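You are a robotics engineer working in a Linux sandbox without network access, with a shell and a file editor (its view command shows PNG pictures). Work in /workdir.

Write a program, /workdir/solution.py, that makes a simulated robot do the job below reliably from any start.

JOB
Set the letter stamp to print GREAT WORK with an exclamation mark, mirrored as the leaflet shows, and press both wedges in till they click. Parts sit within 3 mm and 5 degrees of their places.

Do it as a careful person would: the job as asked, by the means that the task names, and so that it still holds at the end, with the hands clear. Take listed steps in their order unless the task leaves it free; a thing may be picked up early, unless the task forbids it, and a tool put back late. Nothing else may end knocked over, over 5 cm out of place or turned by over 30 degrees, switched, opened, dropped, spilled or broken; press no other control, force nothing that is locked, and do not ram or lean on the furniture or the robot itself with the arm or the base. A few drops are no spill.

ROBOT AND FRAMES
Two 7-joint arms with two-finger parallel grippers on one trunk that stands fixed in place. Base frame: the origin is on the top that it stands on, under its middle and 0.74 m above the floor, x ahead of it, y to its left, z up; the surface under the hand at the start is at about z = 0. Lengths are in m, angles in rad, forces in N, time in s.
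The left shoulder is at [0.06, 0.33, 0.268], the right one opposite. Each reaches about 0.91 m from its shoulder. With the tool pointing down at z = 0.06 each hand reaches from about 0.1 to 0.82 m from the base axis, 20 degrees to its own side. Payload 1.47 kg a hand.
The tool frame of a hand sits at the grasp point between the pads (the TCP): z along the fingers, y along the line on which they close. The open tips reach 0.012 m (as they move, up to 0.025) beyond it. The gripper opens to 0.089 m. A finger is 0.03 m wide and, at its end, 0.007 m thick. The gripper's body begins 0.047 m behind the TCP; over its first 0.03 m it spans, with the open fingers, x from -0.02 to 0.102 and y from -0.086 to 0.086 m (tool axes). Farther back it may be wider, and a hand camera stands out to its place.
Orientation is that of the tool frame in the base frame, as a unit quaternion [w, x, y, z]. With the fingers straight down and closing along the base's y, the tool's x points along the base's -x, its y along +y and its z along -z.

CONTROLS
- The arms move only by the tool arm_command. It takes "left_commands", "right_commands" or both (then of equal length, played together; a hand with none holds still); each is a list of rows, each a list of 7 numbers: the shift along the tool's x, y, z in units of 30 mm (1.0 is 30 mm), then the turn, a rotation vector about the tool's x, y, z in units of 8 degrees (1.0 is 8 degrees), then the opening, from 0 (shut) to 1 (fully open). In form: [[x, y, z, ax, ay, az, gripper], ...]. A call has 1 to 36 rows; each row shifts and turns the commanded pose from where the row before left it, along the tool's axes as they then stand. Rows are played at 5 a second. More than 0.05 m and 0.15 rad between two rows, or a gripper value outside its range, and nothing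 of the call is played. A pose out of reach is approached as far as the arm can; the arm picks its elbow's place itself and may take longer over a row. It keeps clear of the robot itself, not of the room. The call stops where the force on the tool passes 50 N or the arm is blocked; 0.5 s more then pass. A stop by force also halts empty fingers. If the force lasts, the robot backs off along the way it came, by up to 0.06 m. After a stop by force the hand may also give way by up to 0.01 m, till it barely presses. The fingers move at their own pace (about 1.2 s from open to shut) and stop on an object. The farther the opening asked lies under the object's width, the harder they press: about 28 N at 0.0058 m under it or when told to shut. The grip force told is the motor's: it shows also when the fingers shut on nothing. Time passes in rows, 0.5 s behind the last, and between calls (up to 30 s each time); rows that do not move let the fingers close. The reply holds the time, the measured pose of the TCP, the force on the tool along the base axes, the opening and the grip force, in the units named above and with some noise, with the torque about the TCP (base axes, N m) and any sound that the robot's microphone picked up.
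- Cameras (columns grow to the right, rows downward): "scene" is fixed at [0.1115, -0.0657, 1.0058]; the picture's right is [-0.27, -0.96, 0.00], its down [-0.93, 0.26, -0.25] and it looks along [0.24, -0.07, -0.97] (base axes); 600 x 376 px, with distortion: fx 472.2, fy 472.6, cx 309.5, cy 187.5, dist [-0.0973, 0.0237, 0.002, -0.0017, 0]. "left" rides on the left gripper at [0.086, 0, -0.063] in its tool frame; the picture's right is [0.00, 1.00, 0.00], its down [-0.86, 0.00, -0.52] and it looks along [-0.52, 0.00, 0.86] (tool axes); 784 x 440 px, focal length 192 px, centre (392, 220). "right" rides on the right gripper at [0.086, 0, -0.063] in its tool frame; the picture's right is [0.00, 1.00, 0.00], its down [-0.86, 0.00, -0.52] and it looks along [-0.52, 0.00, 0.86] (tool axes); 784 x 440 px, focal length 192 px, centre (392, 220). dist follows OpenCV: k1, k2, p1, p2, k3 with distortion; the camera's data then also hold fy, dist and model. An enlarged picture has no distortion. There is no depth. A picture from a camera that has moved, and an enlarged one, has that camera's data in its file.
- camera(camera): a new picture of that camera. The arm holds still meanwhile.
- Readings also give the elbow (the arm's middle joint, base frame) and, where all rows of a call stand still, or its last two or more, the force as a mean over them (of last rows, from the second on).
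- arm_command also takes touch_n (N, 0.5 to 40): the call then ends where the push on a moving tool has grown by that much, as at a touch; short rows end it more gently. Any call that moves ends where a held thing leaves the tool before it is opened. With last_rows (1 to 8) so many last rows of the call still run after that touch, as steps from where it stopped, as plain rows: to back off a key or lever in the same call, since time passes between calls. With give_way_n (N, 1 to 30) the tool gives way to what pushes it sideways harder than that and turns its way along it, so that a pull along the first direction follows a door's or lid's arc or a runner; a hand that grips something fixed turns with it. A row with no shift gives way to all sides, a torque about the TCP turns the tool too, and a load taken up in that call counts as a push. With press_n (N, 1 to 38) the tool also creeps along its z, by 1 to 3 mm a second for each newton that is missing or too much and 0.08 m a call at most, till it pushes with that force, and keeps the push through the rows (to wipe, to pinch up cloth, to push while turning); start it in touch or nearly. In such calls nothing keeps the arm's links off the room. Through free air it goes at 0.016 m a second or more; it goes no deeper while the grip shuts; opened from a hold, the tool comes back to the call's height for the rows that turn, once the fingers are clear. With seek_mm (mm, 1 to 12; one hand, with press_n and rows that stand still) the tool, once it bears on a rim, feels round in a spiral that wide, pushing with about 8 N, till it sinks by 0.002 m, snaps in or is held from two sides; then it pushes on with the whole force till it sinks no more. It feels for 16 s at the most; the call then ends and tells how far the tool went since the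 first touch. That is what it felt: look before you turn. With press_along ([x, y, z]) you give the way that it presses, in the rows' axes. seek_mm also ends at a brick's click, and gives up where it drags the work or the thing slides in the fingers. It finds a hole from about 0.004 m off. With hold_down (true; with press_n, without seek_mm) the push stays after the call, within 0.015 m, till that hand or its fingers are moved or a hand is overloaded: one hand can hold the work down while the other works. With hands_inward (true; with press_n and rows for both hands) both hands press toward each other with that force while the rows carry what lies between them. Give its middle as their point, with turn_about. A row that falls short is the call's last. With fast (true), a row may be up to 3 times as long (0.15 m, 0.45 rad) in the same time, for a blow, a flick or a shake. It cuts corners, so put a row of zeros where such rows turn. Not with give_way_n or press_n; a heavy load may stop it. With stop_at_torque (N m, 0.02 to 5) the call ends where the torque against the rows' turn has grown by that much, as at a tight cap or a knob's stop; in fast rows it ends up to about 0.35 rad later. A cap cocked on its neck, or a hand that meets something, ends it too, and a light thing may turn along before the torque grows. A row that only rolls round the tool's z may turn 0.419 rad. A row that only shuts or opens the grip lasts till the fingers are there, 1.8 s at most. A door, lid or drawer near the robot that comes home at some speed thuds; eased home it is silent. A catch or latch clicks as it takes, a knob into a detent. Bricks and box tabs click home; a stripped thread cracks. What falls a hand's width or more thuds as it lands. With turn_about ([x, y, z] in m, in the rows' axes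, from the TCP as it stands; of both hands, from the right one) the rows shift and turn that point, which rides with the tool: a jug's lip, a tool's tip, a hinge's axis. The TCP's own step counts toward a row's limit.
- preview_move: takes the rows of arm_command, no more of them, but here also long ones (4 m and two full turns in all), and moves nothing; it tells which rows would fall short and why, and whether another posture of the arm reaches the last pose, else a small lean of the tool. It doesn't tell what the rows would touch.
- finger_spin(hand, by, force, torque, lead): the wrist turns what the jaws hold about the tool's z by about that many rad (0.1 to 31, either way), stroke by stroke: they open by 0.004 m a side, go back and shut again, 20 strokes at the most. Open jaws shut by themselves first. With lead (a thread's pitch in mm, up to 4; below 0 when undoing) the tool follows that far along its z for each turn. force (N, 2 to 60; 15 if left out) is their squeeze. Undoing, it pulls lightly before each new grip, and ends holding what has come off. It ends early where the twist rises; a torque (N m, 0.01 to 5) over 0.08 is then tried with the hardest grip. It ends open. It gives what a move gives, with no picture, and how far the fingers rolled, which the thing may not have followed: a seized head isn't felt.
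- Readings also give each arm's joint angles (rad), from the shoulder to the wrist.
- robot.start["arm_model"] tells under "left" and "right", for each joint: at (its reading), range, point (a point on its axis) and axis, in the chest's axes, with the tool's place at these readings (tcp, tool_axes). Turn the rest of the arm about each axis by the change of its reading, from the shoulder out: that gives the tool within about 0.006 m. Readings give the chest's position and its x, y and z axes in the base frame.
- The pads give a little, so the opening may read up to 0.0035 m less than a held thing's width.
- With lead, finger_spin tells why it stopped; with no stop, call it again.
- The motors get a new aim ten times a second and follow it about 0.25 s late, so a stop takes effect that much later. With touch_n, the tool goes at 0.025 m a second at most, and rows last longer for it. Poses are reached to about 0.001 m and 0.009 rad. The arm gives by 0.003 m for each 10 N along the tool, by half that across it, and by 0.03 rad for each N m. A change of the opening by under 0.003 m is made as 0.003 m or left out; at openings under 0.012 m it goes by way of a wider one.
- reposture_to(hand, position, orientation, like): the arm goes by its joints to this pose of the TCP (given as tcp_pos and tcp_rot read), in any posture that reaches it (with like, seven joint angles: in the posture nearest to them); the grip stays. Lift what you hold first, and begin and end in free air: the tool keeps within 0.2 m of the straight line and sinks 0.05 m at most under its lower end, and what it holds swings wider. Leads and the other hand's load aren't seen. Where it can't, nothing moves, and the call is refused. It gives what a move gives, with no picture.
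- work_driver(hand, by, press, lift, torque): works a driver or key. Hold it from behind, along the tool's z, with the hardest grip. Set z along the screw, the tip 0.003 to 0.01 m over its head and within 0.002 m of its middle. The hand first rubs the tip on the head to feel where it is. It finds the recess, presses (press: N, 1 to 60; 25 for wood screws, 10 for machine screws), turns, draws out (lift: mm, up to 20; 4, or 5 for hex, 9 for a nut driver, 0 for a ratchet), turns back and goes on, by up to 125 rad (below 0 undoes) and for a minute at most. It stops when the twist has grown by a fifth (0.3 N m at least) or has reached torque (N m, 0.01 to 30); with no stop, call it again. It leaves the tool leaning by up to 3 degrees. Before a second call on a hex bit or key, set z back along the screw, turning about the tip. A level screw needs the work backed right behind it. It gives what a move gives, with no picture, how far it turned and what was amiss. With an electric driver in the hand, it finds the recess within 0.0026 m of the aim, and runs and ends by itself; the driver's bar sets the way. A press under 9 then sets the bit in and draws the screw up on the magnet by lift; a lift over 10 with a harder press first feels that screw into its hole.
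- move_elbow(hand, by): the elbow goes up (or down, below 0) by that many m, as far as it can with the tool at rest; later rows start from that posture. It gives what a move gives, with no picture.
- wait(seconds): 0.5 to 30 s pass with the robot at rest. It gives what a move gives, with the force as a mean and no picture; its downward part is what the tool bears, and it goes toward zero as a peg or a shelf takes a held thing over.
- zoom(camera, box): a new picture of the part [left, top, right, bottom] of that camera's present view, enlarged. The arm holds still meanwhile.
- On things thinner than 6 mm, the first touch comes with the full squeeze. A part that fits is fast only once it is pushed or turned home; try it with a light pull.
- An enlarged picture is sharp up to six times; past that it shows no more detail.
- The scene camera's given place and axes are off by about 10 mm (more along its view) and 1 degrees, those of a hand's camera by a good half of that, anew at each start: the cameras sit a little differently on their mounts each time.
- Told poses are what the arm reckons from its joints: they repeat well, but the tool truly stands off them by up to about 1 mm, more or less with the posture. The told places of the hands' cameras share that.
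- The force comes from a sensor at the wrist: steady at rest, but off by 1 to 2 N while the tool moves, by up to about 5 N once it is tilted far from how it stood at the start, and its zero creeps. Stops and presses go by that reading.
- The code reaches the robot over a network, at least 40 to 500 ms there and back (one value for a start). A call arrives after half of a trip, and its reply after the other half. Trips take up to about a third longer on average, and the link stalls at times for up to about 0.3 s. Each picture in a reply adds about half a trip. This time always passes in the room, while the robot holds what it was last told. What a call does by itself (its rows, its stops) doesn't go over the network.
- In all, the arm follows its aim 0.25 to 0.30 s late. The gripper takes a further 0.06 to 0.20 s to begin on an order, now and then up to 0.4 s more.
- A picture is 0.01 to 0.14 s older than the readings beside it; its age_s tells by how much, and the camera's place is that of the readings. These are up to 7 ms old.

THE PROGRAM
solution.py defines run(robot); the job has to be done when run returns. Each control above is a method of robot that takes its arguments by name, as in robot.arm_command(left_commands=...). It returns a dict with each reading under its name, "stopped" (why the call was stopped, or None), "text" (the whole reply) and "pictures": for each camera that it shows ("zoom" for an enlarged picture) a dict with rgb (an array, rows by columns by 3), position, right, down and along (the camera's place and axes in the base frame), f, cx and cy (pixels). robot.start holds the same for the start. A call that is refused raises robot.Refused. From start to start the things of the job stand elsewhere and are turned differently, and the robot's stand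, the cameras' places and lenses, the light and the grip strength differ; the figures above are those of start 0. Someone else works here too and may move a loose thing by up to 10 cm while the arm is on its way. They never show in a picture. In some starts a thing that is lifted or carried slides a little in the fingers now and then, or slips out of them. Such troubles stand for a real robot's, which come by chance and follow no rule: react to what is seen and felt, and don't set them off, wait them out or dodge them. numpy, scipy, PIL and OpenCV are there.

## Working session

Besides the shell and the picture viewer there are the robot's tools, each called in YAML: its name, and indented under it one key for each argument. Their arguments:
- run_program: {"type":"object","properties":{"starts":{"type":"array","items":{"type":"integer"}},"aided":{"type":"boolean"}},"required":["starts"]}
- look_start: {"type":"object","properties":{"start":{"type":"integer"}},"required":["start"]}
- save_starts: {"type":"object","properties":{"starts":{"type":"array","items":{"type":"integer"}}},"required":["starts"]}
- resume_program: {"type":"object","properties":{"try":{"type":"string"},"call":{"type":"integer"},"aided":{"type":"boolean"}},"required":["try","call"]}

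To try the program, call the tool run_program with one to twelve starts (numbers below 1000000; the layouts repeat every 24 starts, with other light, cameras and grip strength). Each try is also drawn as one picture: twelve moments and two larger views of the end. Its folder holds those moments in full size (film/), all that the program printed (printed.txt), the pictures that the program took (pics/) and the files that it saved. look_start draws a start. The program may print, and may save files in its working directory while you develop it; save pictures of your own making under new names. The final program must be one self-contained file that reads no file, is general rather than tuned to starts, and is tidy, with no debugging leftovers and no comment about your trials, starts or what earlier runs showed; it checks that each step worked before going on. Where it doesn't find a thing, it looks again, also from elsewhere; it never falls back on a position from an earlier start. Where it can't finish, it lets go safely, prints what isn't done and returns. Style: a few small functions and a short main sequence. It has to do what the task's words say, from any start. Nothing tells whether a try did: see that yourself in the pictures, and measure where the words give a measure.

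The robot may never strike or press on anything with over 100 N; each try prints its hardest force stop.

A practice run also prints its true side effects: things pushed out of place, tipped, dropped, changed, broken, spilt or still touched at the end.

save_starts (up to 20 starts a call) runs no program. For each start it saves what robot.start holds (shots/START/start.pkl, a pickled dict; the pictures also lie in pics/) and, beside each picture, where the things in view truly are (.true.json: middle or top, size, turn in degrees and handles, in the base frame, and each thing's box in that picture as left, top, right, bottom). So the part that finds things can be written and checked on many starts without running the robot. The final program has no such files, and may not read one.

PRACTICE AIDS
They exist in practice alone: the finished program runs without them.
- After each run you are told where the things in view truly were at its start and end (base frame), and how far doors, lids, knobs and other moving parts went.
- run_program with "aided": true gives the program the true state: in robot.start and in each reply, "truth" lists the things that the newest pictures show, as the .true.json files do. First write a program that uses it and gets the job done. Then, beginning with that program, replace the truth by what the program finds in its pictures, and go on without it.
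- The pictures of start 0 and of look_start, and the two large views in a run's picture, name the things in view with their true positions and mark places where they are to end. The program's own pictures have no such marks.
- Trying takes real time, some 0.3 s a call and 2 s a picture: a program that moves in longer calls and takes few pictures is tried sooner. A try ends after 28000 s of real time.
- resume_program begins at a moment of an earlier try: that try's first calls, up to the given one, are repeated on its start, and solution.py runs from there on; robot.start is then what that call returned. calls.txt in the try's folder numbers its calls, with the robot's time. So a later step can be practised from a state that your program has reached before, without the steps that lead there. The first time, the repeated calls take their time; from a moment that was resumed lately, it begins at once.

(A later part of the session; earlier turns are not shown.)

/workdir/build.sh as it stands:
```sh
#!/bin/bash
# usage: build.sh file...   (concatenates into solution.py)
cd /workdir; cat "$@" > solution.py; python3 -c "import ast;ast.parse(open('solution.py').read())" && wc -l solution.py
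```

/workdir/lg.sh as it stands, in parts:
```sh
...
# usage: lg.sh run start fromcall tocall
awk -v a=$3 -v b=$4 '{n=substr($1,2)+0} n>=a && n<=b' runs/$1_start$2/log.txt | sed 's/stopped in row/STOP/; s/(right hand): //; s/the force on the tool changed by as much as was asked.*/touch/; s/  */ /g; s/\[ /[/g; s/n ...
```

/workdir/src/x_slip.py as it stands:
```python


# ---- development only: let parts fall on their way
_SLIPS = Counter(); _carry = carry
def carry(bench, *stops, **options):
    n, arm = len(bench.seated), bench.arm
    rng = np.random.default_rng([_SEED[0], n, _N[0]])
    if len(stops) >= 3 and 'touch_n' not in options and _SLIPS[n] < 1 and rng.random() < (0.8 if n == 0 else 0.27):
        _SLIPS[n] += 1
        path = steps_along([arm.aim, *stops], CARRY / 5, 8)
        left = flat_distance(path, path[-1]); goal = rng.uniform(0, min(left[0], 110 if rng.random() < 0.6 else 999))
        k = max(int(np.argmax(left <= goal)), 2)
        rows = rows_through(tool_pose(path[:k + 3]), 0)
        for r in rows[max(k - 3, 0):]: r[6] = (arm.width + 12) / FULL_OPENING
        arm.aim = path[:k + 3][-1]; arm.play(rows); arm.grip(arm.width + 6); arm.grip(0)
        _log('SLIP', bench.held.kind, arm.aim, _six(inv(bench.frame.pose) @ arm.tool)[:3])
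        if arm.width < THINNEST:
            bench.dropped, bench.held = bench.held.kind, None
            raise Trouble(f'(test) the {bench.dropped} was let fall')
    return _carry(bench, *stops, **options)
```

```bash
cd /workdir; grep -vE 'zoom|repo|plan (24|1) |oblong|leaflet|prev|told-aim' runs/032_start116/log.txt | sed 's/stopped in row/STOP/; s/(right hand): //; s/the force on the tool changed by as much as was asked.*/touch/; s/  */ /g; s/\[ /[/g; s/np.float[0-9]*//g; s/array//g; s/ M \[[^]]*\]//' | awk '{n=substr($1,2)+0} n>=50' | grep -vE 'arm_ [0-9]+ +\[.*w0\.[0-9] F|recognise' | cut -c1-200 | head -75
```

```text
[53 t170] best_fit bar 152 [355.55 -44.13 22.89 -22.73 15.03 0.56] moved [-5.73 111.95 15.99 67.27 15.03 0.56] q0.30 TRUE line bar [350. -42. 26.] yaw -22.0 tilt 84
[53 t170] best_fit bar 27 [349.94 -42.09 24.93 -22.71 14.57 83.4 ] moved [17.71 -0.28 0.43 0.02 -0.46 82.83] q0.63 TRUE line bar [350. -42. 26.] yaw -22.0 tilt 84
[53 t170] best_fit bar 12 [349.96 -42.11 24.88 -22.75 14.62 83.28] moved [0.04 -0.05 0.01 -0.05 -0.03 -0.1 ] q0.64 TRUE line bar [350. -42. 26.] yaw -22.0 tilt 84
[53 t170] FALLEN 14.5s 4 ('Stray', 'bar', ([349.96, -42.11, 24.88, -22.75, 14.62, 83.28]), (31.777613116823403)) TRUE line bar [350. -42. 26.] yaw -22.0 tilt 84
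[65 t202] best_fit bar 152 [349.96 -42.4 25.2 -22.06 14.01 -4.11] moved [-8.58 97.98 18.3 67.94 14.01 -4.11] q0.33 TRUE line bar [350. -42. 26.] yaw -22.0 tilt 84
[65 t202] best_fit bar 27 [349.95 -42.12 24.91 -22.62 14.32 82.95] moved [23.96 0.28 -0.3 -0.52 0.35 87.2 ] q0.55 TRUE line bar [350. -42. 26.] yaw -22.0 tilt 84
[65 t202] best_fit bar 12 [349.95 -42.11 24.92 -22.65 14.35 82.86] moved [-0.01 0.01 -0.01 -0.03 -0.02 -0.09] q0.57 TRUE line bar [350. -42. 26.] yaw -22.0 tilt 84
[65 t202] FALLEN 14.4s 4 ('Stray', 'bar', ([349.95, -42.11, 24.92, -22.65, 14.35, 82.86]), (31.816123322272425)) TRUE line bar [350. -42. 26.] yaw -22.0 tilt 84
[68 t218] >> fetch bar
[69 t218] plan 648 0.3s [361.02 -46.73 29.9 -22.65 -0. ] [333.67 -115.58]
[70 t224] arm_ 24 [361.3 -46.6 81.4 -22.84 0.22] w35.9 F [-0.1 -0.1 0.2] 
[70 t224] >> take bar
[71 t225] arm_ 1 [360.9 -47. 62.2 -22.6 0.2] w35.9 F [0.2 0. 0.2] 
[72 t227] arm_ 7 {'touch_n': 8} [361.3 -46.8 30.5 -22.6 0.2] w35.9 F [0. -0.2 0.1] 
[73 t228] arm_ 2 [361.2 -46.8 30.5 -22.6 0.2] w14.0 F [-0.1 0. 0.1] 
[74 t230] arm_ 3 [360.7 -46.7 80.9 -22.6 0.11] w14.0 F [-0.3 0. -0.7] 
[74 t230] >> put_down
[75 t230] plan 216 0.1s [369.03 56.87 28.31 -30. -14.15] [363.69 -12.19]
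[76 t232] arm_ 6 [369.3 56.6 88.7 -30.14 -14.41] w14.0 F [-0.1 0. -0.7] 
[77 t233] arm_ 5 [368.8 56.8 43. -30.06 -14.46] w14.0 F [0.2 0.7 -0.5] 
[78 t235] arm_ 6 {'touch_n': 4} [369. 57. 28.3 -30.04 -14.38] w14.0 F [0.2 -0.1 -0.7] 
[79 t237] arm_ 2 [368.8 56.8 29.1 -30.04 -14.38] w29.7 F [-0.1 0. 0.2] 
[80 t238] arm_ 3 [368.6 56.2 79. -30.05 -14.35] w29.7 F [0.1 -0.1 0.1] 
[82 t241] arm_ 10 [369.2 29.2 146. -90. 0.16] w30.0 F [-0.3 0.2 0.1] 
[85 t244] arm_ 13 [396.8 56.4 146.4 0.23 0.23] w29.7 F [-0.1 0.4 0.1] 
[88 t248] arm_ 13 [369.1 84. 146.2 90.16 0.08] w30.0 F [0.2 0. 0.3] 
[91 t251] arm_ 13 [342.2 61.6 146.3 170.02 0.33] w29.7 F [0. 0. 0.] 
[92 t251] best_fit bar 152 [361.16 64.64 8.01 -27.6 0.23 7.71] moved [-3.45 3.94 1.11 0.4 0.23 7.71] q0.31 TRUE line bar [360. 64. 8.] yaw -27.0 tilt 90
[92 t251] best_fit bar 27 [360.78 64.33 7.01 -27.82 -0.22 99.86] moved [23.82 -0.58 -0.93 -0.16 -0.48 92.15] q0.40 TRUE line bar [360. 64. 8.] yaw -27.0 tilt 90
[92 t251] best_fit bar 12 [361.24 64.01 6.99 -27.87 -0.08 99.36] moved [0.55 -0.01 0.07 -0.14 -0.07 -0.51] q0.39 TRUE line bar [360. 64. 8.] yaw -27.0 tilt 90
[92 t251] FALLEN 13.5s 4 ('Thing', 'bar', ([361.24, 64.01, 7.75, -27.86, 0. , 90. ]), '') TRUE line bar [360. 64. 8.] yaw -27.0 tilt 90
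[94 t266] arm_ 7 [320.2 -149.9 280.7 150.34 0.22] w30.0 F [0.3 0.4 0.1] 
[95 t267] >> pick bar
[95 t267] >> fetch bar
[95 t267] >> pick bar
[96 t267] plan 18 0.2s [347.69 71.17 30.71 152.14 22. ] [329.23 -76.28]
[97 t270] arm_ 9 [347.3 72. 80.2 151.99 21.78] w26.7 F [0.5 -0.2 0.2] 
[98 t270] best_fit bar 35 [358.73 63.73 7.75 -27.67 0. 90. ] moved [3.91 -0. -22.58 -0. 0.19 -0. ] q0.60 TRUE line bar [360. 64. 8.] yaw -27.0 tilt 90
[98 t270] best_fit bar 35 [358.74 63.73 7.75 -27.67 0. 90. ] moved [102.01 -0. 0. 0. -0. 0. ] q0.59 TRUE line bar [360. 64. 8.] yaw -27.0 tilt 90
[98 t270] best_fit bar 7 [357.92 64.16 7.75 -27.66 0. 90. ] moved [2.08 0. 0. -0. 0.01 -0. ] q0.64 TRUE line bar [360. 64. 8.] yaw -27.0 tilt 90
[98 t270] best_fit bar 7 [357.92 64.16 7.75 -27.66 0. 90. ] moved [2.07 0. -0. -0. 0.01 -0. ] q0.64 TRUE line bar [360. 64. 8.] yaw -27.0 tilt 90
[98 t270] >> take bar
[99 t272] arm_ 1 [344.9 71.3 63.3 152.55 21.84] w26.7 F [0.2 -0.1 0.1] 
[100 t274] arm_ 7 {'touch_n': 8} [343.7 71.5 30.8 152.55 21.84] w26.7 F [0.3 -0.2 0.4] 
[101 t275] arm_ 2 [343.6 71.5 30.9 152.55 21.84] w14.0 F [0.5 0.1 0.6] 
[102 t277] arm_ 3 [343.5 71.4 80.4 152.46 21.75] w14.0 F [0.2 0. -0.5] 
[102 t277] >> put_down
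[103 t277] plan 432 0.1s [260.05 200.51 85.39 150. -68.16] [316.24 114.35]
[104 t280] arm_ 12 [259.6 200.9 146.6 150.09 -68.32] w14.0 F [-1.4 -1.5 -0.8] 
[105 t282] arm_ 5 [259.5 200.3 99.8 149.88 -68.21] w14.0 F [-0.8 -1.1 -0.2] 
[106 t284] arm_ 25 {'touch_n': 4} [260.4 201.5 88.1 150.13 -68.23] w14.0 F [-0.9 -1.6 1. ] STOP 8 touch
[107 t285] arm_ 2 [259.8 200.5 88. 149.88 -68.21] w14.0 F [-0.9 -0.8 1.2] 
[108 t286] arm_ 2 [259.8 200.5 88. 149.88 -68.21] w30.5 F [-0.9 -1.1 0.8] 
[109 t288] arm_ 5 [259.7 200.5 191.7 149.93 -68.12] w30.5 F [-0.9 -1.4 0.7] 
[111 t291] arm_ 13 [318.5 -151.8 280. 115.32 -0.03] w30.5 F [0.3 -0.2 0.2] 
[112 t293] >> pick bar
[112 t293] >> fetch bar
[112 t293] >> pick bar
[113 t293] plan 36 0.2s [231.07 197. 86.01 240.11 22. ] [290.36 -34.33]
[114 t298] arm_ 18 [231.3 197.6 187. 239.91 22.02] w30.5 F [0.2 0.7 0.7] 
[115 t298] best_fit bar 35 [239.6 211.1 69.3 -122.67 90. 0. ] moved [0. -14.74 -18.74 0. 0. 2.77] q0.48 TRUE line bar [240. 212. 70.] yaw 150.0 tilt 90
[115 t298] best_fit bar 35 [239.6 210.97 69.3 -123.66 90. 0. ] moved [102. 0.07 0.11 0. 0. 0.99] q0.56 TRUE line bar [240. 212. 70.] yaw 150.0 tilt 90
[115 t298] best_fit bar 7 [240.19 212.12 67.3 -123.47 90. 0. ] moved [5. -0.06 -1.17 0. 0. 0.81] q0.60 TRUE line bar [240. 212. 70.] yaw 150.0 tilt 90
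[115 t298] best_fit bar 7 [240.21 212.08 67.3 -123.88 90. 0. ] moved [5. -0.11 -1.26 0. 0. 0.22] q0.58 TRUE line bar [240. 212. 70.] yaw 150.0 tilt 90
[115 t298] >> take bar
[116 t300] arm_ 2 [230.7 197.6 163.6 236.58 21.89] w30.5 F [0. 0.2 0.4] 
[117 t304] arm_ 16 {'touch_n': 8} [230.6 197.1 84.3 236.58 21.89] w30.5 F [0.1 0.1 0.4] 
[118 t305] arm_ 2 [230.4 197.1 83.8 236.58 21.89] w15.9 F [0. 0.1 0.6] 
[119 t306] arm_ 3 [230.3 196.3 134. 236.51 21.77] w15.9 F [0.1 0.2 -0.1] 
[119 t306] >> put_down
[120 t306] plan 432 0.3s [428.25 -342.21 24.83 120. -68.11] [345. 197.67]
[121 t315] arm_ 36 [428.9 -343.3 85.3 120.75 -68.24] w15.9 F [-0.6 -0.7 0.1] 
[122 t316] arm_ 5 [428.1 -342.9 39. 119.83 -67.93] w15.9 F [-0.9 -0.5 0.2] 
[123 t318] arm_ 7 {'touch_n': 4} [428.2 -343. 25. 119.92 -68.16] w15.9 F [-0.3 -0.8 2.2] 
[124 t320] arm_ 2 [428.2 -343.2 23.8 119.92 -68.16] w32.1 F [-0.7 -0.7 1.2] 
```

```bash
cd /workdir && ./mk.sh src/x_debug.py src/x_slip.py
```

```text
1563 solution.py
```

run_program:
  starts: [97,98,112,116,107,108,85,111]
  aided: true

```text
start 97: the program ran to its end; ended at 845 s after 484 calls; force stops 0; side effects: none; picture: runs/033_start97/film.png
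truly, at the start (base frame, m): line bar middle [0.434, -0.102, 0.007], turned 94.0 degrees; letter g block middle [0.37, -0.199, 0.014], turned 157.0 degrees; letter r block middle [0.193, -0.102, 0.014], turned -59.0 degrees; letter e block middle [0.399, -0.324, 0.014], turned 130.0 degrees; letter a block middle [0.298, -0.006, 0.014], turned -172.0 degrees; letter t block middle [0.184, -0.156, 0.014], turned -159.0 degrees; letter w block middle [0.129, 0.042, 0.014], turned -173.0 degrees; letter o block middle [0.276, 0.051, 0.014], turned 45.0 degrees; letter r block middle [0.463, -0.41, 0.014], turned -162.0 degrees; letter k block middle [0.305, -0.335, 0.014], turned -48.0 degrees; exclamation mark block middle [0.375, -0.017, 0.014], turned -57.0 degrees; locking wedge middle [0.049, 0.064, 0.007], turned -90.0 degrees; locking wedge middle [0.114, -0.163, 0.007], turned -111.0 degrees; letter stamp leaflet middle [0.561, -0.155, 0.133], turned -90.0 degrees; letter frame middle [0.285, -0.16, 0.012], turned -90.0 degrees; wooden grip middle [0.395, 0.255, 0.048], turned -90.0 degrees
truly, at the end (base frame, m): line bar middle [0.444, -0.1, 0.008], turned 94.0 degrees; letter g block middle [0.37, -0.199, 0.014], turned 157.0 degrees; letter r block middle [0.193, -0.102, 0.014], turned -59.0 degrees; letter e block middle [0.399, -0.324, 0.014], turned 130.0 degrees; letter a block middle [0.298, -0.006, 0.014], turned -172.0 degrees; letter t block middle [0.184, -0.156, 0.014], turned -159.0 degrees; letter w block middle [0.129, 0.042, 0.014], turned -173.0 degrees; letter o block middle [0.276, 0.051, 0.014], turned 45.0 degrees; letter r block middle [0.463, -0.41, 0.014], turned -162.0 degrees; letter k block middle [0.305, -0.335, 0.014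], turned -48.0 degrees; exclamation mark block middle [0.239, -0.008, 0.014], turned -60.0 degrees; locking wedge middle [0.049, 0.064, 0.007], turned -90.0 degrees; locking wedge middle [0.114, -0.163, 0.007], turned -111.0 degrees; letter frame middle [0.285, -0.16, 0.012], turned -90.0 degrees; letter stamp leaflet middle [0.561, -0.155, 0.133], turned -90.0 degrees; red picture wheel middle [0.29, 0.655, 0.006], turned -90.0 degrees
Trying again: (test) the bar was let fall.
Trying again: the bar is out of reach.
Trying again: the bar is out of reach.
Trying again: the bar is out of reach.
Trying again: the bar is out of reach.
Trying again: the bar is out of reach.
Trying again: the bar is out of reach.
Trying again: the bar is out of reach.
Trying again: the bar is out of reach.
Trying again: the bar is out of reach.
Trying again: the bar is out of reach.
Trying again: the bar is out of reach.
Trying again: the bar is out of reach.
Trying again: the bar is out of reach.
Trying again: the bar is out of reach.
Trying again: the bar is out of reach.
Trying again: the bar is out of reach.
Trying again: the bar is out of reach.
Trying again: the bar is out of reach.
Trying again: the bar is out of reach.
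Trying again: the bar is out of reach.
Trying again: the bar is out of reach.
Trying again: the bar is out of reach.
Trying again: the bar is out of reach.
Trying again: the bar is out of reach.
Trying again: the bar is out of reach.
Trying again: the bar is out of reach.
Trying again: the bar is out of reach.
Trying again: the bar is out of reach.
Stopped: the bar could not be set. Not set: bar, G, R, E, A, T, W, O, R, K, !, wedge, wedge.
calls 484 t 845.1 real 2506

start 98: the program ran to its end; ended at 1618 s after 815 calls; force stops 0; side effects: none; picture: runs/033_start98/film.png
truly, at the start (base frame, m): line bar middle [0.416, 0.081, 0.007], turned 57.0 degrees; letter g block middle [0.272, -0.377, 0.014], turned -154.0 degrees; letter r block middle [0.241, -0.198, 0.014], turned 31.0 degrees; letter e block middle [0.337, -0.324, 0.014], turned -48.0 degrees; letter a block middle [0.235, -0.309, 0.014], turned 140.0 degrees; letter t block middle [0.285, 0.067, 0.014], turned -72.0 degrees; letter w block middle [0.21, 0.09, 0.014], turned -66.0 degrees; letter o block middle [0.2, 0.15, 0.014], turned -49.0 degrees; letter r block middle [0.12, -0.22, 0.014], turned 141.0 degrees; letter k block middle [0.234, -0.057, 0.014], turned -113.0 degrees; exclamation mark block middle [0.284, -0.259, 0.014], turned -88.0 degrees; locking wedge middle [0.244, -0.147, 0.007], turned -66.0 degrees; locking wedge middle [0.15, -0.123, 0.007], turned 10.0 degrees; letter frame middle [0.335, -0.11, 0.012], turned -90.0 degrees; letter stamp leaflet middle [0.609, -0.11, 0.133], turned -90.0 degrees; wooden grip middle [0.445, 0.305, 0.048], turned -90.0 degrees
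truly, at the end (base frame, m): line bar middle [0.331, -0.112, 0.019], turned 90.0 degrees; letter g block middle [0.351, -0.162, 0.026], turned -90.0 degrees; letter r block middle [0.351, -0.139, 0.026], turned -91.0 degrees; letter e block middle [0.352, -0.119, 0.026], turned -90.0 degrees; letter a block middle [0.352, -0.098, 0.026], turned -90.0 degrees; letter t block middle [0.352, -0.074, 0.026], turned -91.0 degrees; letter w block middle [0.31, -0.16, 0.026], turned -90.0 degrees; letter o block middle [0.31, -0.134, 0.026], turned -90.0 degrees; letter r block middle [0.31, -0.112, 0.026], turned -90.0 degrees; letter k block middle [0.31, -0.091, 0.026], turned -90.0 degrees; exclamation mark block middle [0.31, -0.07, 0.026], turned -90.0 degrees; locking wedge middle [0.352, -0.056, 0.024], turned 90.0 degrees; locking wedge middle [0.311, -0.056, 0.024], turned 90.0 degrees; letter frame middle [0.331, -0.111, 0.012], turned -90.0 degrees; letter stamp leaflet middle [0.609, -0.11, 0.133], turned -90.0 degrees; roller frame middle [0.34, 0.53, 0.068], turned -90.0 degrees
Trying again: the bar is not where it was.
Trying again: (test) the bar was let fall.
Trying again: the bar lies otherwise than expected.
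Trying again: the bar lies otherwise than expected.
Trying again: the bar lies on another side than expected.
Trying again: (test) the G was let fall.
Trying again: (test) the A was let fall.
Trying again: the A lies otherwise than expected.
Trying again: (test) the ! was let fall.
Trying again: the fingers did not get hold of the !.
calls 815 t 1618.2 real 4275

start 112: the program ran to its end; ended at 1474 s after 799 calls; force stops 0; side effects: none; picture: runs/033_start112/film.png
truly, at the start (base frame, m): line bar middle [0.453, -0.035, 0.007], turned 60.0 degrees; letter g block middle [0.471, -0.242, 0.014], turned -95.0 degrees; letter r block middle [0.369, 0.141, 0.014], turned 63.0 degrees; letter e block middle [0.38, -0.424, 0.014], turned 29.0 degrees; letter a block middle [0.464, -0.186, 0.014], turned -171.0 degrees; letter t block middle [0.218, -0.091, 0.014], turned -6.0 degrees; letter w block middle [0.346, -0.348, 0.014], turned 166.0 degrees; letter o block middle [0.361, -0.291, 0.014], turned 88.0 degrees; letter r block middle [0.573, -0.4, 0.014], turned -12.0 degrees; letter k block middle [0.168, -0.287, 0.014], turned 145.0 degrees; exclamation mark block middle [0.225, -0.236, 0.014], turned -160.0 degrees; locking wedge middle [0.251, -0.01, 0.007], turned 104.0 degrees; locking wedge middle [0.424, -0.261, 0.007], turned 14.0 degrees; letter frame middle [0.335, -0.11, 0.012], turned -90.0 degrees; letter stamp leaflet middle [0.609, -0.11, 0.133], turned -90.0 degrees
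truly, at the end (base frame, m): line bar middle [0.335, -0.11, 0.019], turned 90.0 degrees; letter g block middle [0.356, -0.16, 0.026], turned -90.0 degrees; letter r block middle [0.355, -0.138, 0.026], turned -90.0 degrees; letter e block middle [0.355, -0.118, 0.026], turned -90.0 degrees; letter a block middle [0.355, -0.096, 0.026], turned -90.0 degrees; letter t block middle [0.355, -0.074, 0.026], turned -90.0 degrees; letter w block middle [0.314, -0.158, 0.026], turned -90.0 degrees; letter o block middle [0.314, -0.133, 0.026], turned 90.0 degrees; letter r block middle [0.314, -0.111, 0.026], turned -90.0 degrees; letter k block middle [0.314, -0.089, 0.026], turned -90.0 degrees; exclamation mark block middle [0.314, -0.071, 0.026], turned -90.0 degrees; locking wedge middle [0.355, -0.055, 0.024], turned 90.0 degrees; locking wedge middle [0.314, -0.055, 0.024], turned 90.0 degrees; letter frame middle [0.335, -0.11, 0.012], turned -90.0 degrees; letter stamp leaflet middle [0.609, -0.11, 0.133], turned -90.0 degrees; roller frame middle [0.34, 0.53, 0.068], turned -90.0 degrees
Trying again: (test) the bar was let fall.
Trying again: (test) the G was let fall.
Trying again: the G is not where it was.
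Trying again: the G lies otherwise than expected.
Trying again: the A lies otherwise than expected.
Trying again: (test) the A was let fall.
Trying again: (test) the T was let fall.
Trying again: the T lies otherwise than expected.
Trying again: the R lies otherwise than expected.
Trying again: (test) the R was let fall.
calls 799 t 1474.0 real 3966

start 116: the program ran to its end; ended at 1688 s after 921 calls; force stops 0; side effects: none; picture: runs/033_start116/film.png
truly, at the start (base frame, m): line bar middle [0.403, -0.017, 0.007], turned -101.0 degrees; letter g block middle [0.335, -0.265, 0.014], turned -10.0 degrees; letter r block middle [0.395, -0.118, 0.014], turned 78.0 degrees; letter e block middle [0.183, -0.024, 0.014], turned 102.0 degrees; letter a block middle [0.384, 0.151, 0.014], turned 36.0 degrees; letter t block middle [0.122, 0.096, 0.014], turned 143.0 degrees; letter w block middle [0.366, -0.19, 0.014], turned -20.0 degrees; letter o block middle [0.22, 0.142, 0.014], turned -101.0 degrees; letter r block middle [0.157, -0.12, 0.014], turned -166.0 degrees; letter k block middle [0.165, -0.241, 0.014], turned 121.0 degrees; exclamation mark block middle [0.179, 0.059, 0.014], turned 162.0 degrees; locking wedge middle [0.309, 0.208, 0.007], turned 82.0 degrees; locking wedge middle [0.222, -0.221, 0.007], turned -1.0 degrees; letter stamp leaflet middle [0.556, -0.085, 0.133], turned -94.0 degrees; letter frame middle [0.285, -0.06, 0.012], turned -90.0 degrees; wooden grip middle [0.395, 0.355, 0.048], turned -90.0 degrees
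truly, at the end (base frame, m): line bar middle [0.359, 0.062, 0.07], turned 0.0 degrees; letter g block middle [0.335, -0.265, 0.014], turned -10.0 degrees; letter r block middle [0.395, -0.118, 0.014], turned 78.0 degrees; letter e block middle [0.183, -0.024, 0.014], turned 102.0 degrees; letter a block middle [0.384, 0.151, 0.014], turned 36.0 degrees; letter t block middle [0.122, 0.096, 0.014], turned 143.0 degrees; letter w block middle [0.366, -0.19, 0.014], turned -20.0 degrees; letter o block middle [0.22, 0.142, 0.014], turned -101.0 degrees; letter r block middle [0.157, -0.12, 0.014], turned -166.0 degrees; letter k block middle [0.165, -0.241, 0.014], turned 121.0 degrees; exclamation mark block middle [0.179, 0.059, 0.014], turned 162.0 degrees; locking wedge middle [0.309, 0.208, 0.007], turned 82.0 degrees; locking wedge middle [0.222, -0.221, 0.007], turned -1.0 degrees; letter frame middle [0.285, -0.06, 0.012], turned -90.0 degrees; letter stamp leaflet middle [0.556, -0.085, 0.133], turned -94.0 degrees; roller frame middle [0.29, 0.58, 0.068], turned -90.0 degrees
Trying again: (test) the bar was let fall.
Trying again: no bar was found.
Trying again: no bar was found.
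Trying again: no bar was found.
Trying again: no bar was found.
Trying again: no bar was found.
Stopped: no bar was found. Not set: bar, G, R, E, A, T, W, O, R, K, !, wedge, wedge.
calls 921 t 1687.8 real 4518

start 107: the program ran to its end; ended at 1025 s after 574 calls; force stops 0; side effects: none; picture: runs/033_start107/film.png
truly, at the start (base frame, m): line bar middle [0.451, -0.213, 0.007], turned -93.0 degrees; letter g block middle [0.202, -0.448, 0.014], turned -138.0 degrees; letter r block middle [0.427, -0.439, 0.014], turned 154.0 degrees; letter e block middle [0.17, -0.193, 0.014], turned -97.0 degrees; letter a block middle [0.312, -0.079, 0.014], turned 99.0 degrees; letter t block middle [0.249, -0.144, 0.014], turned -86.0 degrees; letter w block middle [0.333, -0.558, 0.014], turned 165.0 degrees; letter o block middle [0.36, -0.071, 0.014], turned 76.0 degrees; letter r block middle [0.261, -0.442, 0.014], turned 82.0 degrees; letter k block middle [0.244, -0.197, 0.014], turned 34.0 degrees; exclamation mark block middle [0.295, -0.486, 0.014], turned -101.0 degrees; locking wedge middle [0.423, -0.039, 0.007], turned -99.0 degrees; locking wedge middle [0.318, -0.441, 0.007], turned 123.0 degrees; letter stamp leaflet middle [0.599, -0.162, 0.133], turned -91.0 degrees; wooden grip middle [0.445, 0.155, 0.048], turned -90.0 degrees; letter frame middle [0.335, -0.26, 0.012], turned -90.0 degrees
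truly, at the end (base frame, m): line bar middle [0.335, -0.26, 0.019], turned -90.0 degrees; letter g block middle [0.356, -0.31, 0.026], turned -90.0 degrees; letter r block middle [0.315, -0.26, 0.026], turned -90.0 degrees; letter e block middle [0.356, -0.266, 0.026], turned -90.0 degrees; letter a block middle [0.356, -0.245, 0.026], turned -90.0 degrees; letter t block middle [0.355, -0.222, 0.026], turned -90.0 degrees; letter w block middle [0.314, -0.308, 0.026], turned -90.0 degrees; letter o block middle [0.314, -0.282, 0.026], turned -90.0 degrees; letter r block middle [0.356, -0.287, 0.026], turned -90.0 degrees; letter k block middle [0.314, -0.238, 0.026], turned -91.0 degrees; exclamation mark block middle [0.314, -0.219, 0.026], turned -89.0 degrees; locking wedge middle [0.314, -0.205, 0.024], turned 91.0 degrees; locking wedge middle [0.355, -0.204, 0.024], turned 90.0 degrees; letter frame middle [0.335, -0.26, 0.012], turned -90.0 degrees; letter stamp leaflet middle [0.599, -0.162, 0.133], turned -91.0 degrees; wooden grip middle [0.445, 0.155, 0.048], turned -90.0 degrees
Trying again: (test) the bar was let fall.
Trying again: (test) the G was let fall.
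Trying again: the R lies otherwise than expected.
Trying again: (test) the E was let fall.
Trying again: (test) the W was let fall.
Trying again: (test) the K was let fall.
calls 574 t 1024.7 real 3139

start 108: the program ran to its end; ended at 1815 s after 916 calls; force stops 0; side effects: none; picture: runs/033_start108/film.png
truly, at the start (base frame, m): line bar middle [0.397, -0.181, 0.007], turned 60.0 degrees; letter g block middle [0.292, -0.201, 0.014], turned -169.0 degrees; letter r block middle [0.36, 0.031, 0.014], turned 44.0 degrees; letter e block middle [0.095, -0.08, 0.014], turned -50.0 degrees; letter a block middle [0.169, -0.305, 0.014], turned 20.0 degrees; letter t block middle [0.404, 0.176, 0.014], turned -39.0 degrees; letter w block middle [0.125, 0.173, 0.014], turned 26.0 degrees; letter o block middle [0.297, 0.095, 0.014], turned 137.0 degrees; letter r block middle [0.1, -0.142, 0.014], turned 77.0 degrees; letter k block middle [0.157, -0.161, 0.014], turned 119.0 degrees; exclamation mark block middle [0.147, -0.045, 0.014], turned 73.0 degrees; locking wedge middle [0.239, 0.086, 0.007], turned -116.0 degrees; locking wedge middle [0.32, -0.265, 0.007], turned 62.0 degrees; letter stamp leaflet middle [0.566, -0.077, 0.133], turned -90.0 degrees; letter frame middle [0.285, -0.06, 0.012], turned -90.0 degrees
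truly, at the end (base frame, m): line bar middle [0.391, -0.028, 0.07], turned 90.0 degrees; letter g block middle [0.292, -0.201, 0.014], turned -169.0 degrees; letter r block middle [0.36, 0.031, 0.014], turned 44.0 degrees; letter e block middle [0.095, -0.08, 0.014], turned -50.0 degrees; letter a block middle [0.169, -0.305, 0.014], turned 20.0 degrees; letter t block middle [0.404, 0.176, 0.014], turned -39.0 degrees; letter w block middle [0.125, 0.173, 0.014], turned 26.0 degrees; letter o block middle [0.297, 0.095, 0.014], turned 137.0 degrees; letter r block middle [0.1, -0.142, 0.014], turned 77.0 degrees; letter k block middle [0.157, -0.161, 0.014], turned 119.0 degrees; exclamation mark block middle [0.147, -0.045, 0.014], turned 73.0 degrees; locking wedge middle [0.239, 0.086, 0.007], turned -116.0 degrees; locking wedge middle [0.32, -0.265, 0.007], turned 62.0 degrees; letter frame middle [0.285, -0.06, 0.012], turned -90.0 degrees; letter stamp leaflet middle [0.566, -0.077, 0.133], turned -90.0 degrees; roller frame middle [0.29, 0.58, 0.068], turned -90.0 degrees
Trying again: (test) the bar was let fall.
Trying again: no bar was found.
Trying again: the bar is out of reach.
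Trying again: no bar was found.
Trying again: no bar was found.
Trying again: no bar was found.
Trying again: no bar was found.
Stopped: no bar was found. Not set: bar, G, R, E, A, T, W, O, R, K, !, wedge, wedge.
calls 916 t 1815.0 real 4869

start 85: the program ran to its end; ended at 1676 s after 949 calls; force stops 0; side effects: none; picture: runs/033_start85/film.png
truly, at the start (base frame, m): line bar middle [0.393, -0.491, 0.007], turned -114.0 degrees; letter g block middle [0.239, -0.68, 0.014], turned 77.0 degrees; letter r block middle [0.217, -0.192, 0.014], turned -177.0 degrees; letter e block middle [0.264, -0.568, 0.014], turned -113.0 degrees; letter a block middle [0.309, -0.572, 0.014], turned -9.0 degrees; letter t block middle [0.369, -0.256, 0.014], turned 57.0 degrees; letter w block middle [0.289, -0.157, 0.014], turned -143.0 degrees; letter o block middle [0.447, -0.14, 0.014], turned -26.0 degrees; letter r block middle [0.364, -0.609, 0.014], turned 135.0 degrees; letter k block middle [0.293, -0.675, 0.014], turned 149.0 degrees; exclamation mark block middle [0.117, -0.496, 0.014], turned -47.0 degrees; locking wedge middle [0.116, -0.093, 0.007], turned -165.0 degrees; locking wedge middle [0.103, -0.581, 0.007], turned 9.0 degrees; wooden grip middle [0.395, 0.055, 0.048], turned -90.0 degrees; yellow ink roller middle [0.32, 0.055, 0.01], turned -90.0 degrees; knurled nut middle [0.415, 0.135, 0.006], turned -90.0 degrees
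truly, at the end (base frame, m): line bar middle [0.286, -0.359, 0.019], turned 90.0 degrees; letter g block middle [0.306, -0.41, 0.026], turned -90.0 degrees; letter r block middle [0.265, -0.361, 0.026], turned -90.0 degrees; letter e block middle [0.306, -0.366, 0.026], turned -90.0 degrees; letter a block middle [0.306, -0.345, 0.026], turned -90.0 degrees; letter t block middle [0.306, -0.322, 0.026], turned -90.0 degrees; letter w block middle [0.265, -0.409, 0.026], turned -90.0 degrees; letter o block middle [0.265, -0.383, 0.026], turned -90.0 degrees; letter r block middle [0.306, -0.387, 0.026], turned -90.0 degrees; letter k block middle [0.264, -0.34, 0.026], turned -90.0 degrees; exclamation mark block middle [0.264, -0.321, 0.026], turned -90.0 degrees; locking wedge middle [0.264, -0.304, 0.024], turned 90.0 degrees; locking wedge middle [0.306, -0.304, 0.024], turned -90.0 degrees; wooden grip middle [0.395, 0.055, 0.048], turned -90.0 degrees; yellow ink roller middle [0.32, 0.055, 0.01], turned -90.0 degrees; letter frame middle [0.285, -0.36, 0.012], turned -90.0 degrees
Trying again: (test) the bar was let fall.
Trying again: (test) the G was let fall.
Trying again: the R is not where it was.
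Trying again: (test) the R was let fall.
Trying again: (test) the E was let fall.
Trying again: (test) the W was let fall.
Trying again: (test) the R was let fall.
Trying again: (test) the wedge was let fall.
calls 949 t 1675.9 real 4423

start 111: the program ran to its end; ended at 742 s after 513 calls; force stops 0; side effects: none; picture: runs/033_start111/film.png
truly, at the start (base frame, m): line bar middle [0.386, -0.125, 0.007], turned -66.0 degrees; letter g block middle [0.233, -0.325, 0.014], turned 119.0 degrees; letter r block middle [0.308, -0.236, 0.014], turned -8.0 degrees; letter e block middle [0.048, -0.205, 0.014], turned -80.0 degrees; letter a block middle [0.185, 0.19, 0.014], turned 157.0 degrees; letter t block middle [0.116, 0.128, 0.014], turned 127.0 degrees; letter w block middle [0.274, 0.109, 0.014], turned 25.0 degrees; letter o block middle [0.186, 0.028, 0.014], turned 102.0 degrees; letter r block middle [0.331, -0.303, 0.014], turned -82.0 degrees; letter k block middle [0.152, -0.05, 0.014], turned -49.0 degrees; exclamation mark block middle [0.102, -0.131, 0.014], turned -79.0 degrees; locking wedge middle [0.163, -0.123, 0.007], turned -11.0 degrees; locking wedge middle [0.276, -0.39, 0.007], turned 125.0 degrees; letter stamp leaflet middle [0.556, -0.04, 0.133], turned -88.0 degrees; letter frame middle [0.285, -0.06, 0.012], turned -90.0 degrees; wooden grip middle [0.395, 0.355, 0.048], turned -90.0 degrees
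truly, at the end (base frame, m): line bar middle [0.286, -0.06, 0.019], turned 90.0 degrees; letter g block middle [0.306, -0.11, 0.026], turned -90.0 degrees; letter r block middle [0.306, -0.087, 0.026], turned -90.0 degrees; letter e block middle [0.306, -0.067, 0.026], turned -90.0 degrees; letter a block middle [0.306, -0.046, 0.026], turned -90.0 degrees; letter t block middle [0.306, -0.023, 0.026], turned -90.0 degrees; letter w block middle [0.265, -0.108, 0.026], turned -90.0 degrees; letter o block middle [0.264, -0.083, 0.026], turned -90.0 degrees; letter r block middle [0.265, -0.061, 0.026], turned -90.0 degrees; letter k block middle [0.264, -0.039, 0.026], turned -90.0 degrees; exclamation mark block middle [0.265, -0.021, 0.026], turned -90.0 degrees; locking wedge middle [0.306, -0.005, 0.024], turned 91.0 degrees; locking wedge middle [0.265, -0.005, 0.024], turned 91.0 degrees; letter frame middle [0.285, -0.06, 0.012], turned -90.0 degrees; letter stamp leaflet middle [0.556, -0.04, 0.133], turned -88.0 degrees; roller frame middle [0.29, 0.58, 0.068], turned -90.0 degrees
Trying again: the E slipped out.
Trying again: (test) the E was let fall.
Trying again: (test) the ! was let fall.
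calls 513 t 742.1 real 2494
```

```bash
cd /workdir; f(){ grep -E 'SLIP|FALLEN|>> (fetch|take|put)|TROUBLE|oblong bar .* 6\.9|plan ([0-9]{2,}) |preview' runs/033_start$1/log.txt | grep -v 'plan 24 ' | sed 's/  */ /g; s/\[ /[/g; s/np.float[0-9]*//g; s/array//g; s/right hand would fall short: //' | cut -c1-190 | head -$2; }; f 116 12; echo; f 108 12; echo; f 97 22
```

```text
[43 t70] oblong bar [403.35 -17.7 6.9 -102. 0. 0. ] 0.067
[47 t78] >> take bar
[55 t92] SLIP bar [309.24 -51.35 77.73 49.83 0.11] [-8.64 24.66 66.56]
[55 t92] TROUBLE in set_in_frame (test) the bar was let fall
[67 t107] FALLEN 15.4s 4 ('Stray', 'bar', ([343.47, -40.65, 25.36, -160.29, -15.72, -7.4 ]), (32.260192161811695)) TRUE line bar [344. -40. 27.] yaw 20.0 tilt 17
[70 t126] >> fetch bar
[71 t126] plan 720 0.2s [358.54 -35.25 29.9 199.71 -0. ] [332.85 -111.75]
[72 t129] >> take bar
[76 t134] >> put_down
[77 t134] plan 456 0.2s [360. 53.75 55.58 90. -74.24] [359.02 -5.58]
[92 t158] FALLEN 9.5s 3 None 
[103 t185] oblong bar [308.26 -14.06 6.9 -68. 0. 0. ] 0.049

[43 t78] oblong bar [396.23 -181.29 6.9 -120. 0. 0. ] 0.090
[47 t87] >> take bar
[55 t103] SLIP bar [317.69 -95.78 77.32 27.7 -0.1 ] [35.62 32.74 66.07]
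[55 t103] TROUBLE in set_in_frame (test) the bar was let fall
[67 t120] FALLEN 15.6s 4 ('Stray', 'bar', ([344.66, -121.06, 25.15, -25.83, 15.27, -9.5 ]), (32.05165796852453)) TRUE line bar [345. -121. 26.] yaw 154.0 tilt 17
[70 t139] >> fetch bar
[71 t139] plan 720 0.2s [359.06 -128.03 29.9 154.17 -0. ] [333.02 -142.68]
[72 t141] >> take bar
[76 t148] >> put_down
[77 t148] plan 1008 0.3s [390. -36.37 55.01 90. -74.78] [369.37 -97.47]
[92 t175] FALLEN 9.9s 3 None 
[103 t206] oblong bar [308.77 -14.31 6.9 -66. 0. 0. ] 0.044

[44 t69] oblong bar [432.99 -104.63 6.9 -86. 0. 0. ] 0.067
[48 t77] >> take bar
[56 t88] SLIP bar [410.01 -112.38 77.81 -56.81 -0. ] [-49.17 123.82 66.29]
[56 t88] TROUBLE in set_in_frame (test) the bar was let fall
[68 t101] FALLEN 15.5s 4 None 
[79 t134] oblong bar [444.82 -101.8 6.9 -86. 0. 0. ] 0.074
[80 t140] >> fetch bar
[80 t140] plan 18 0.0s None 
[80 t140] plan 216 0.0s None 
[80 t140] >> fetch !
[81 t140] plan 36 0.3s [377.74 -17.79 26.9 32.32 -0. ] [339.25 -105.93]
[83 t143] >> take !
[87 t150] >> put_down
[88 t150] plan 528 0.1s [389.36 -128.42 26.7 30. 0.14] [381.18 -54.2 ]
[97 t162] >> fetch bar
[97 t162] plan 18 0.0s None 
[97 t162] plan 216 0.0s None 
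[97 t162] >> fetch !
[98 t162] plan 36 0.1s [389.28 -128.34 26.9 30.13 -0. ] [343.09 -142.78]
[100 t164] >> take !
[104 t171] >> put_down
[105 t171] plan 528 0.2s [240.23 -7.92 26.8 30. -0.14] [339.63 -88.27]
```

```bash
cd /workdir && ls && wc -l src/* && cat mk.sh
```

```text
build.sh
chk.py
dat.py
ed.py
glyph0.pkl
glyph1.pkl
he0.npy
kin.py
lg.sh
lib0.py
m0.txt
mk.sh
mkres.py
mock.py
mont.py
mounts.pkl
off.py
ov.py
pics
r21_0.pkl
r21_1.pkl
recdata.py
rp.py
runs
shots
solution.py
src
start0
t1.py
t10.py
t11.py
t12.py
t13.py
t14.py
t15.py
t16.py
t17.py
t2.py
t20.py
t21.py
t22.py
t23.py
t24.py
t25.py
t26.py
t3.py
t30.py
t31.py
t32.py
t33.py
t34.py
t35.py
t4.py
t40.py
t41.py
t42.py
t43.py
t44.py
t45.py
t46.py
t5.py
t6.py
t7.py
t8.py
t9.py
truth.py
v
vis0.py
  122 src/a_geometry.py
  157 src/b_kit.py
  148 src/c_arm.py
  200 src/d_vision.py
  164 src/e_parts.py
  138 src/f_plan.py
  180 src/g_bench.py
  349 src/h_handle.py
   42 src/x_collect.py
   85 src/x_debug.py
   20 src/x_drop.py
   17 src/x_inject.py
   14 src/x_near.py
   14 src/x_resume.py
   11 src/x_shift.py
   20 src/x_slip.py
 1681 total
#!/bin/bash
cd /workdir; ./build.sh src/[a-h]_*.py "$@"
```

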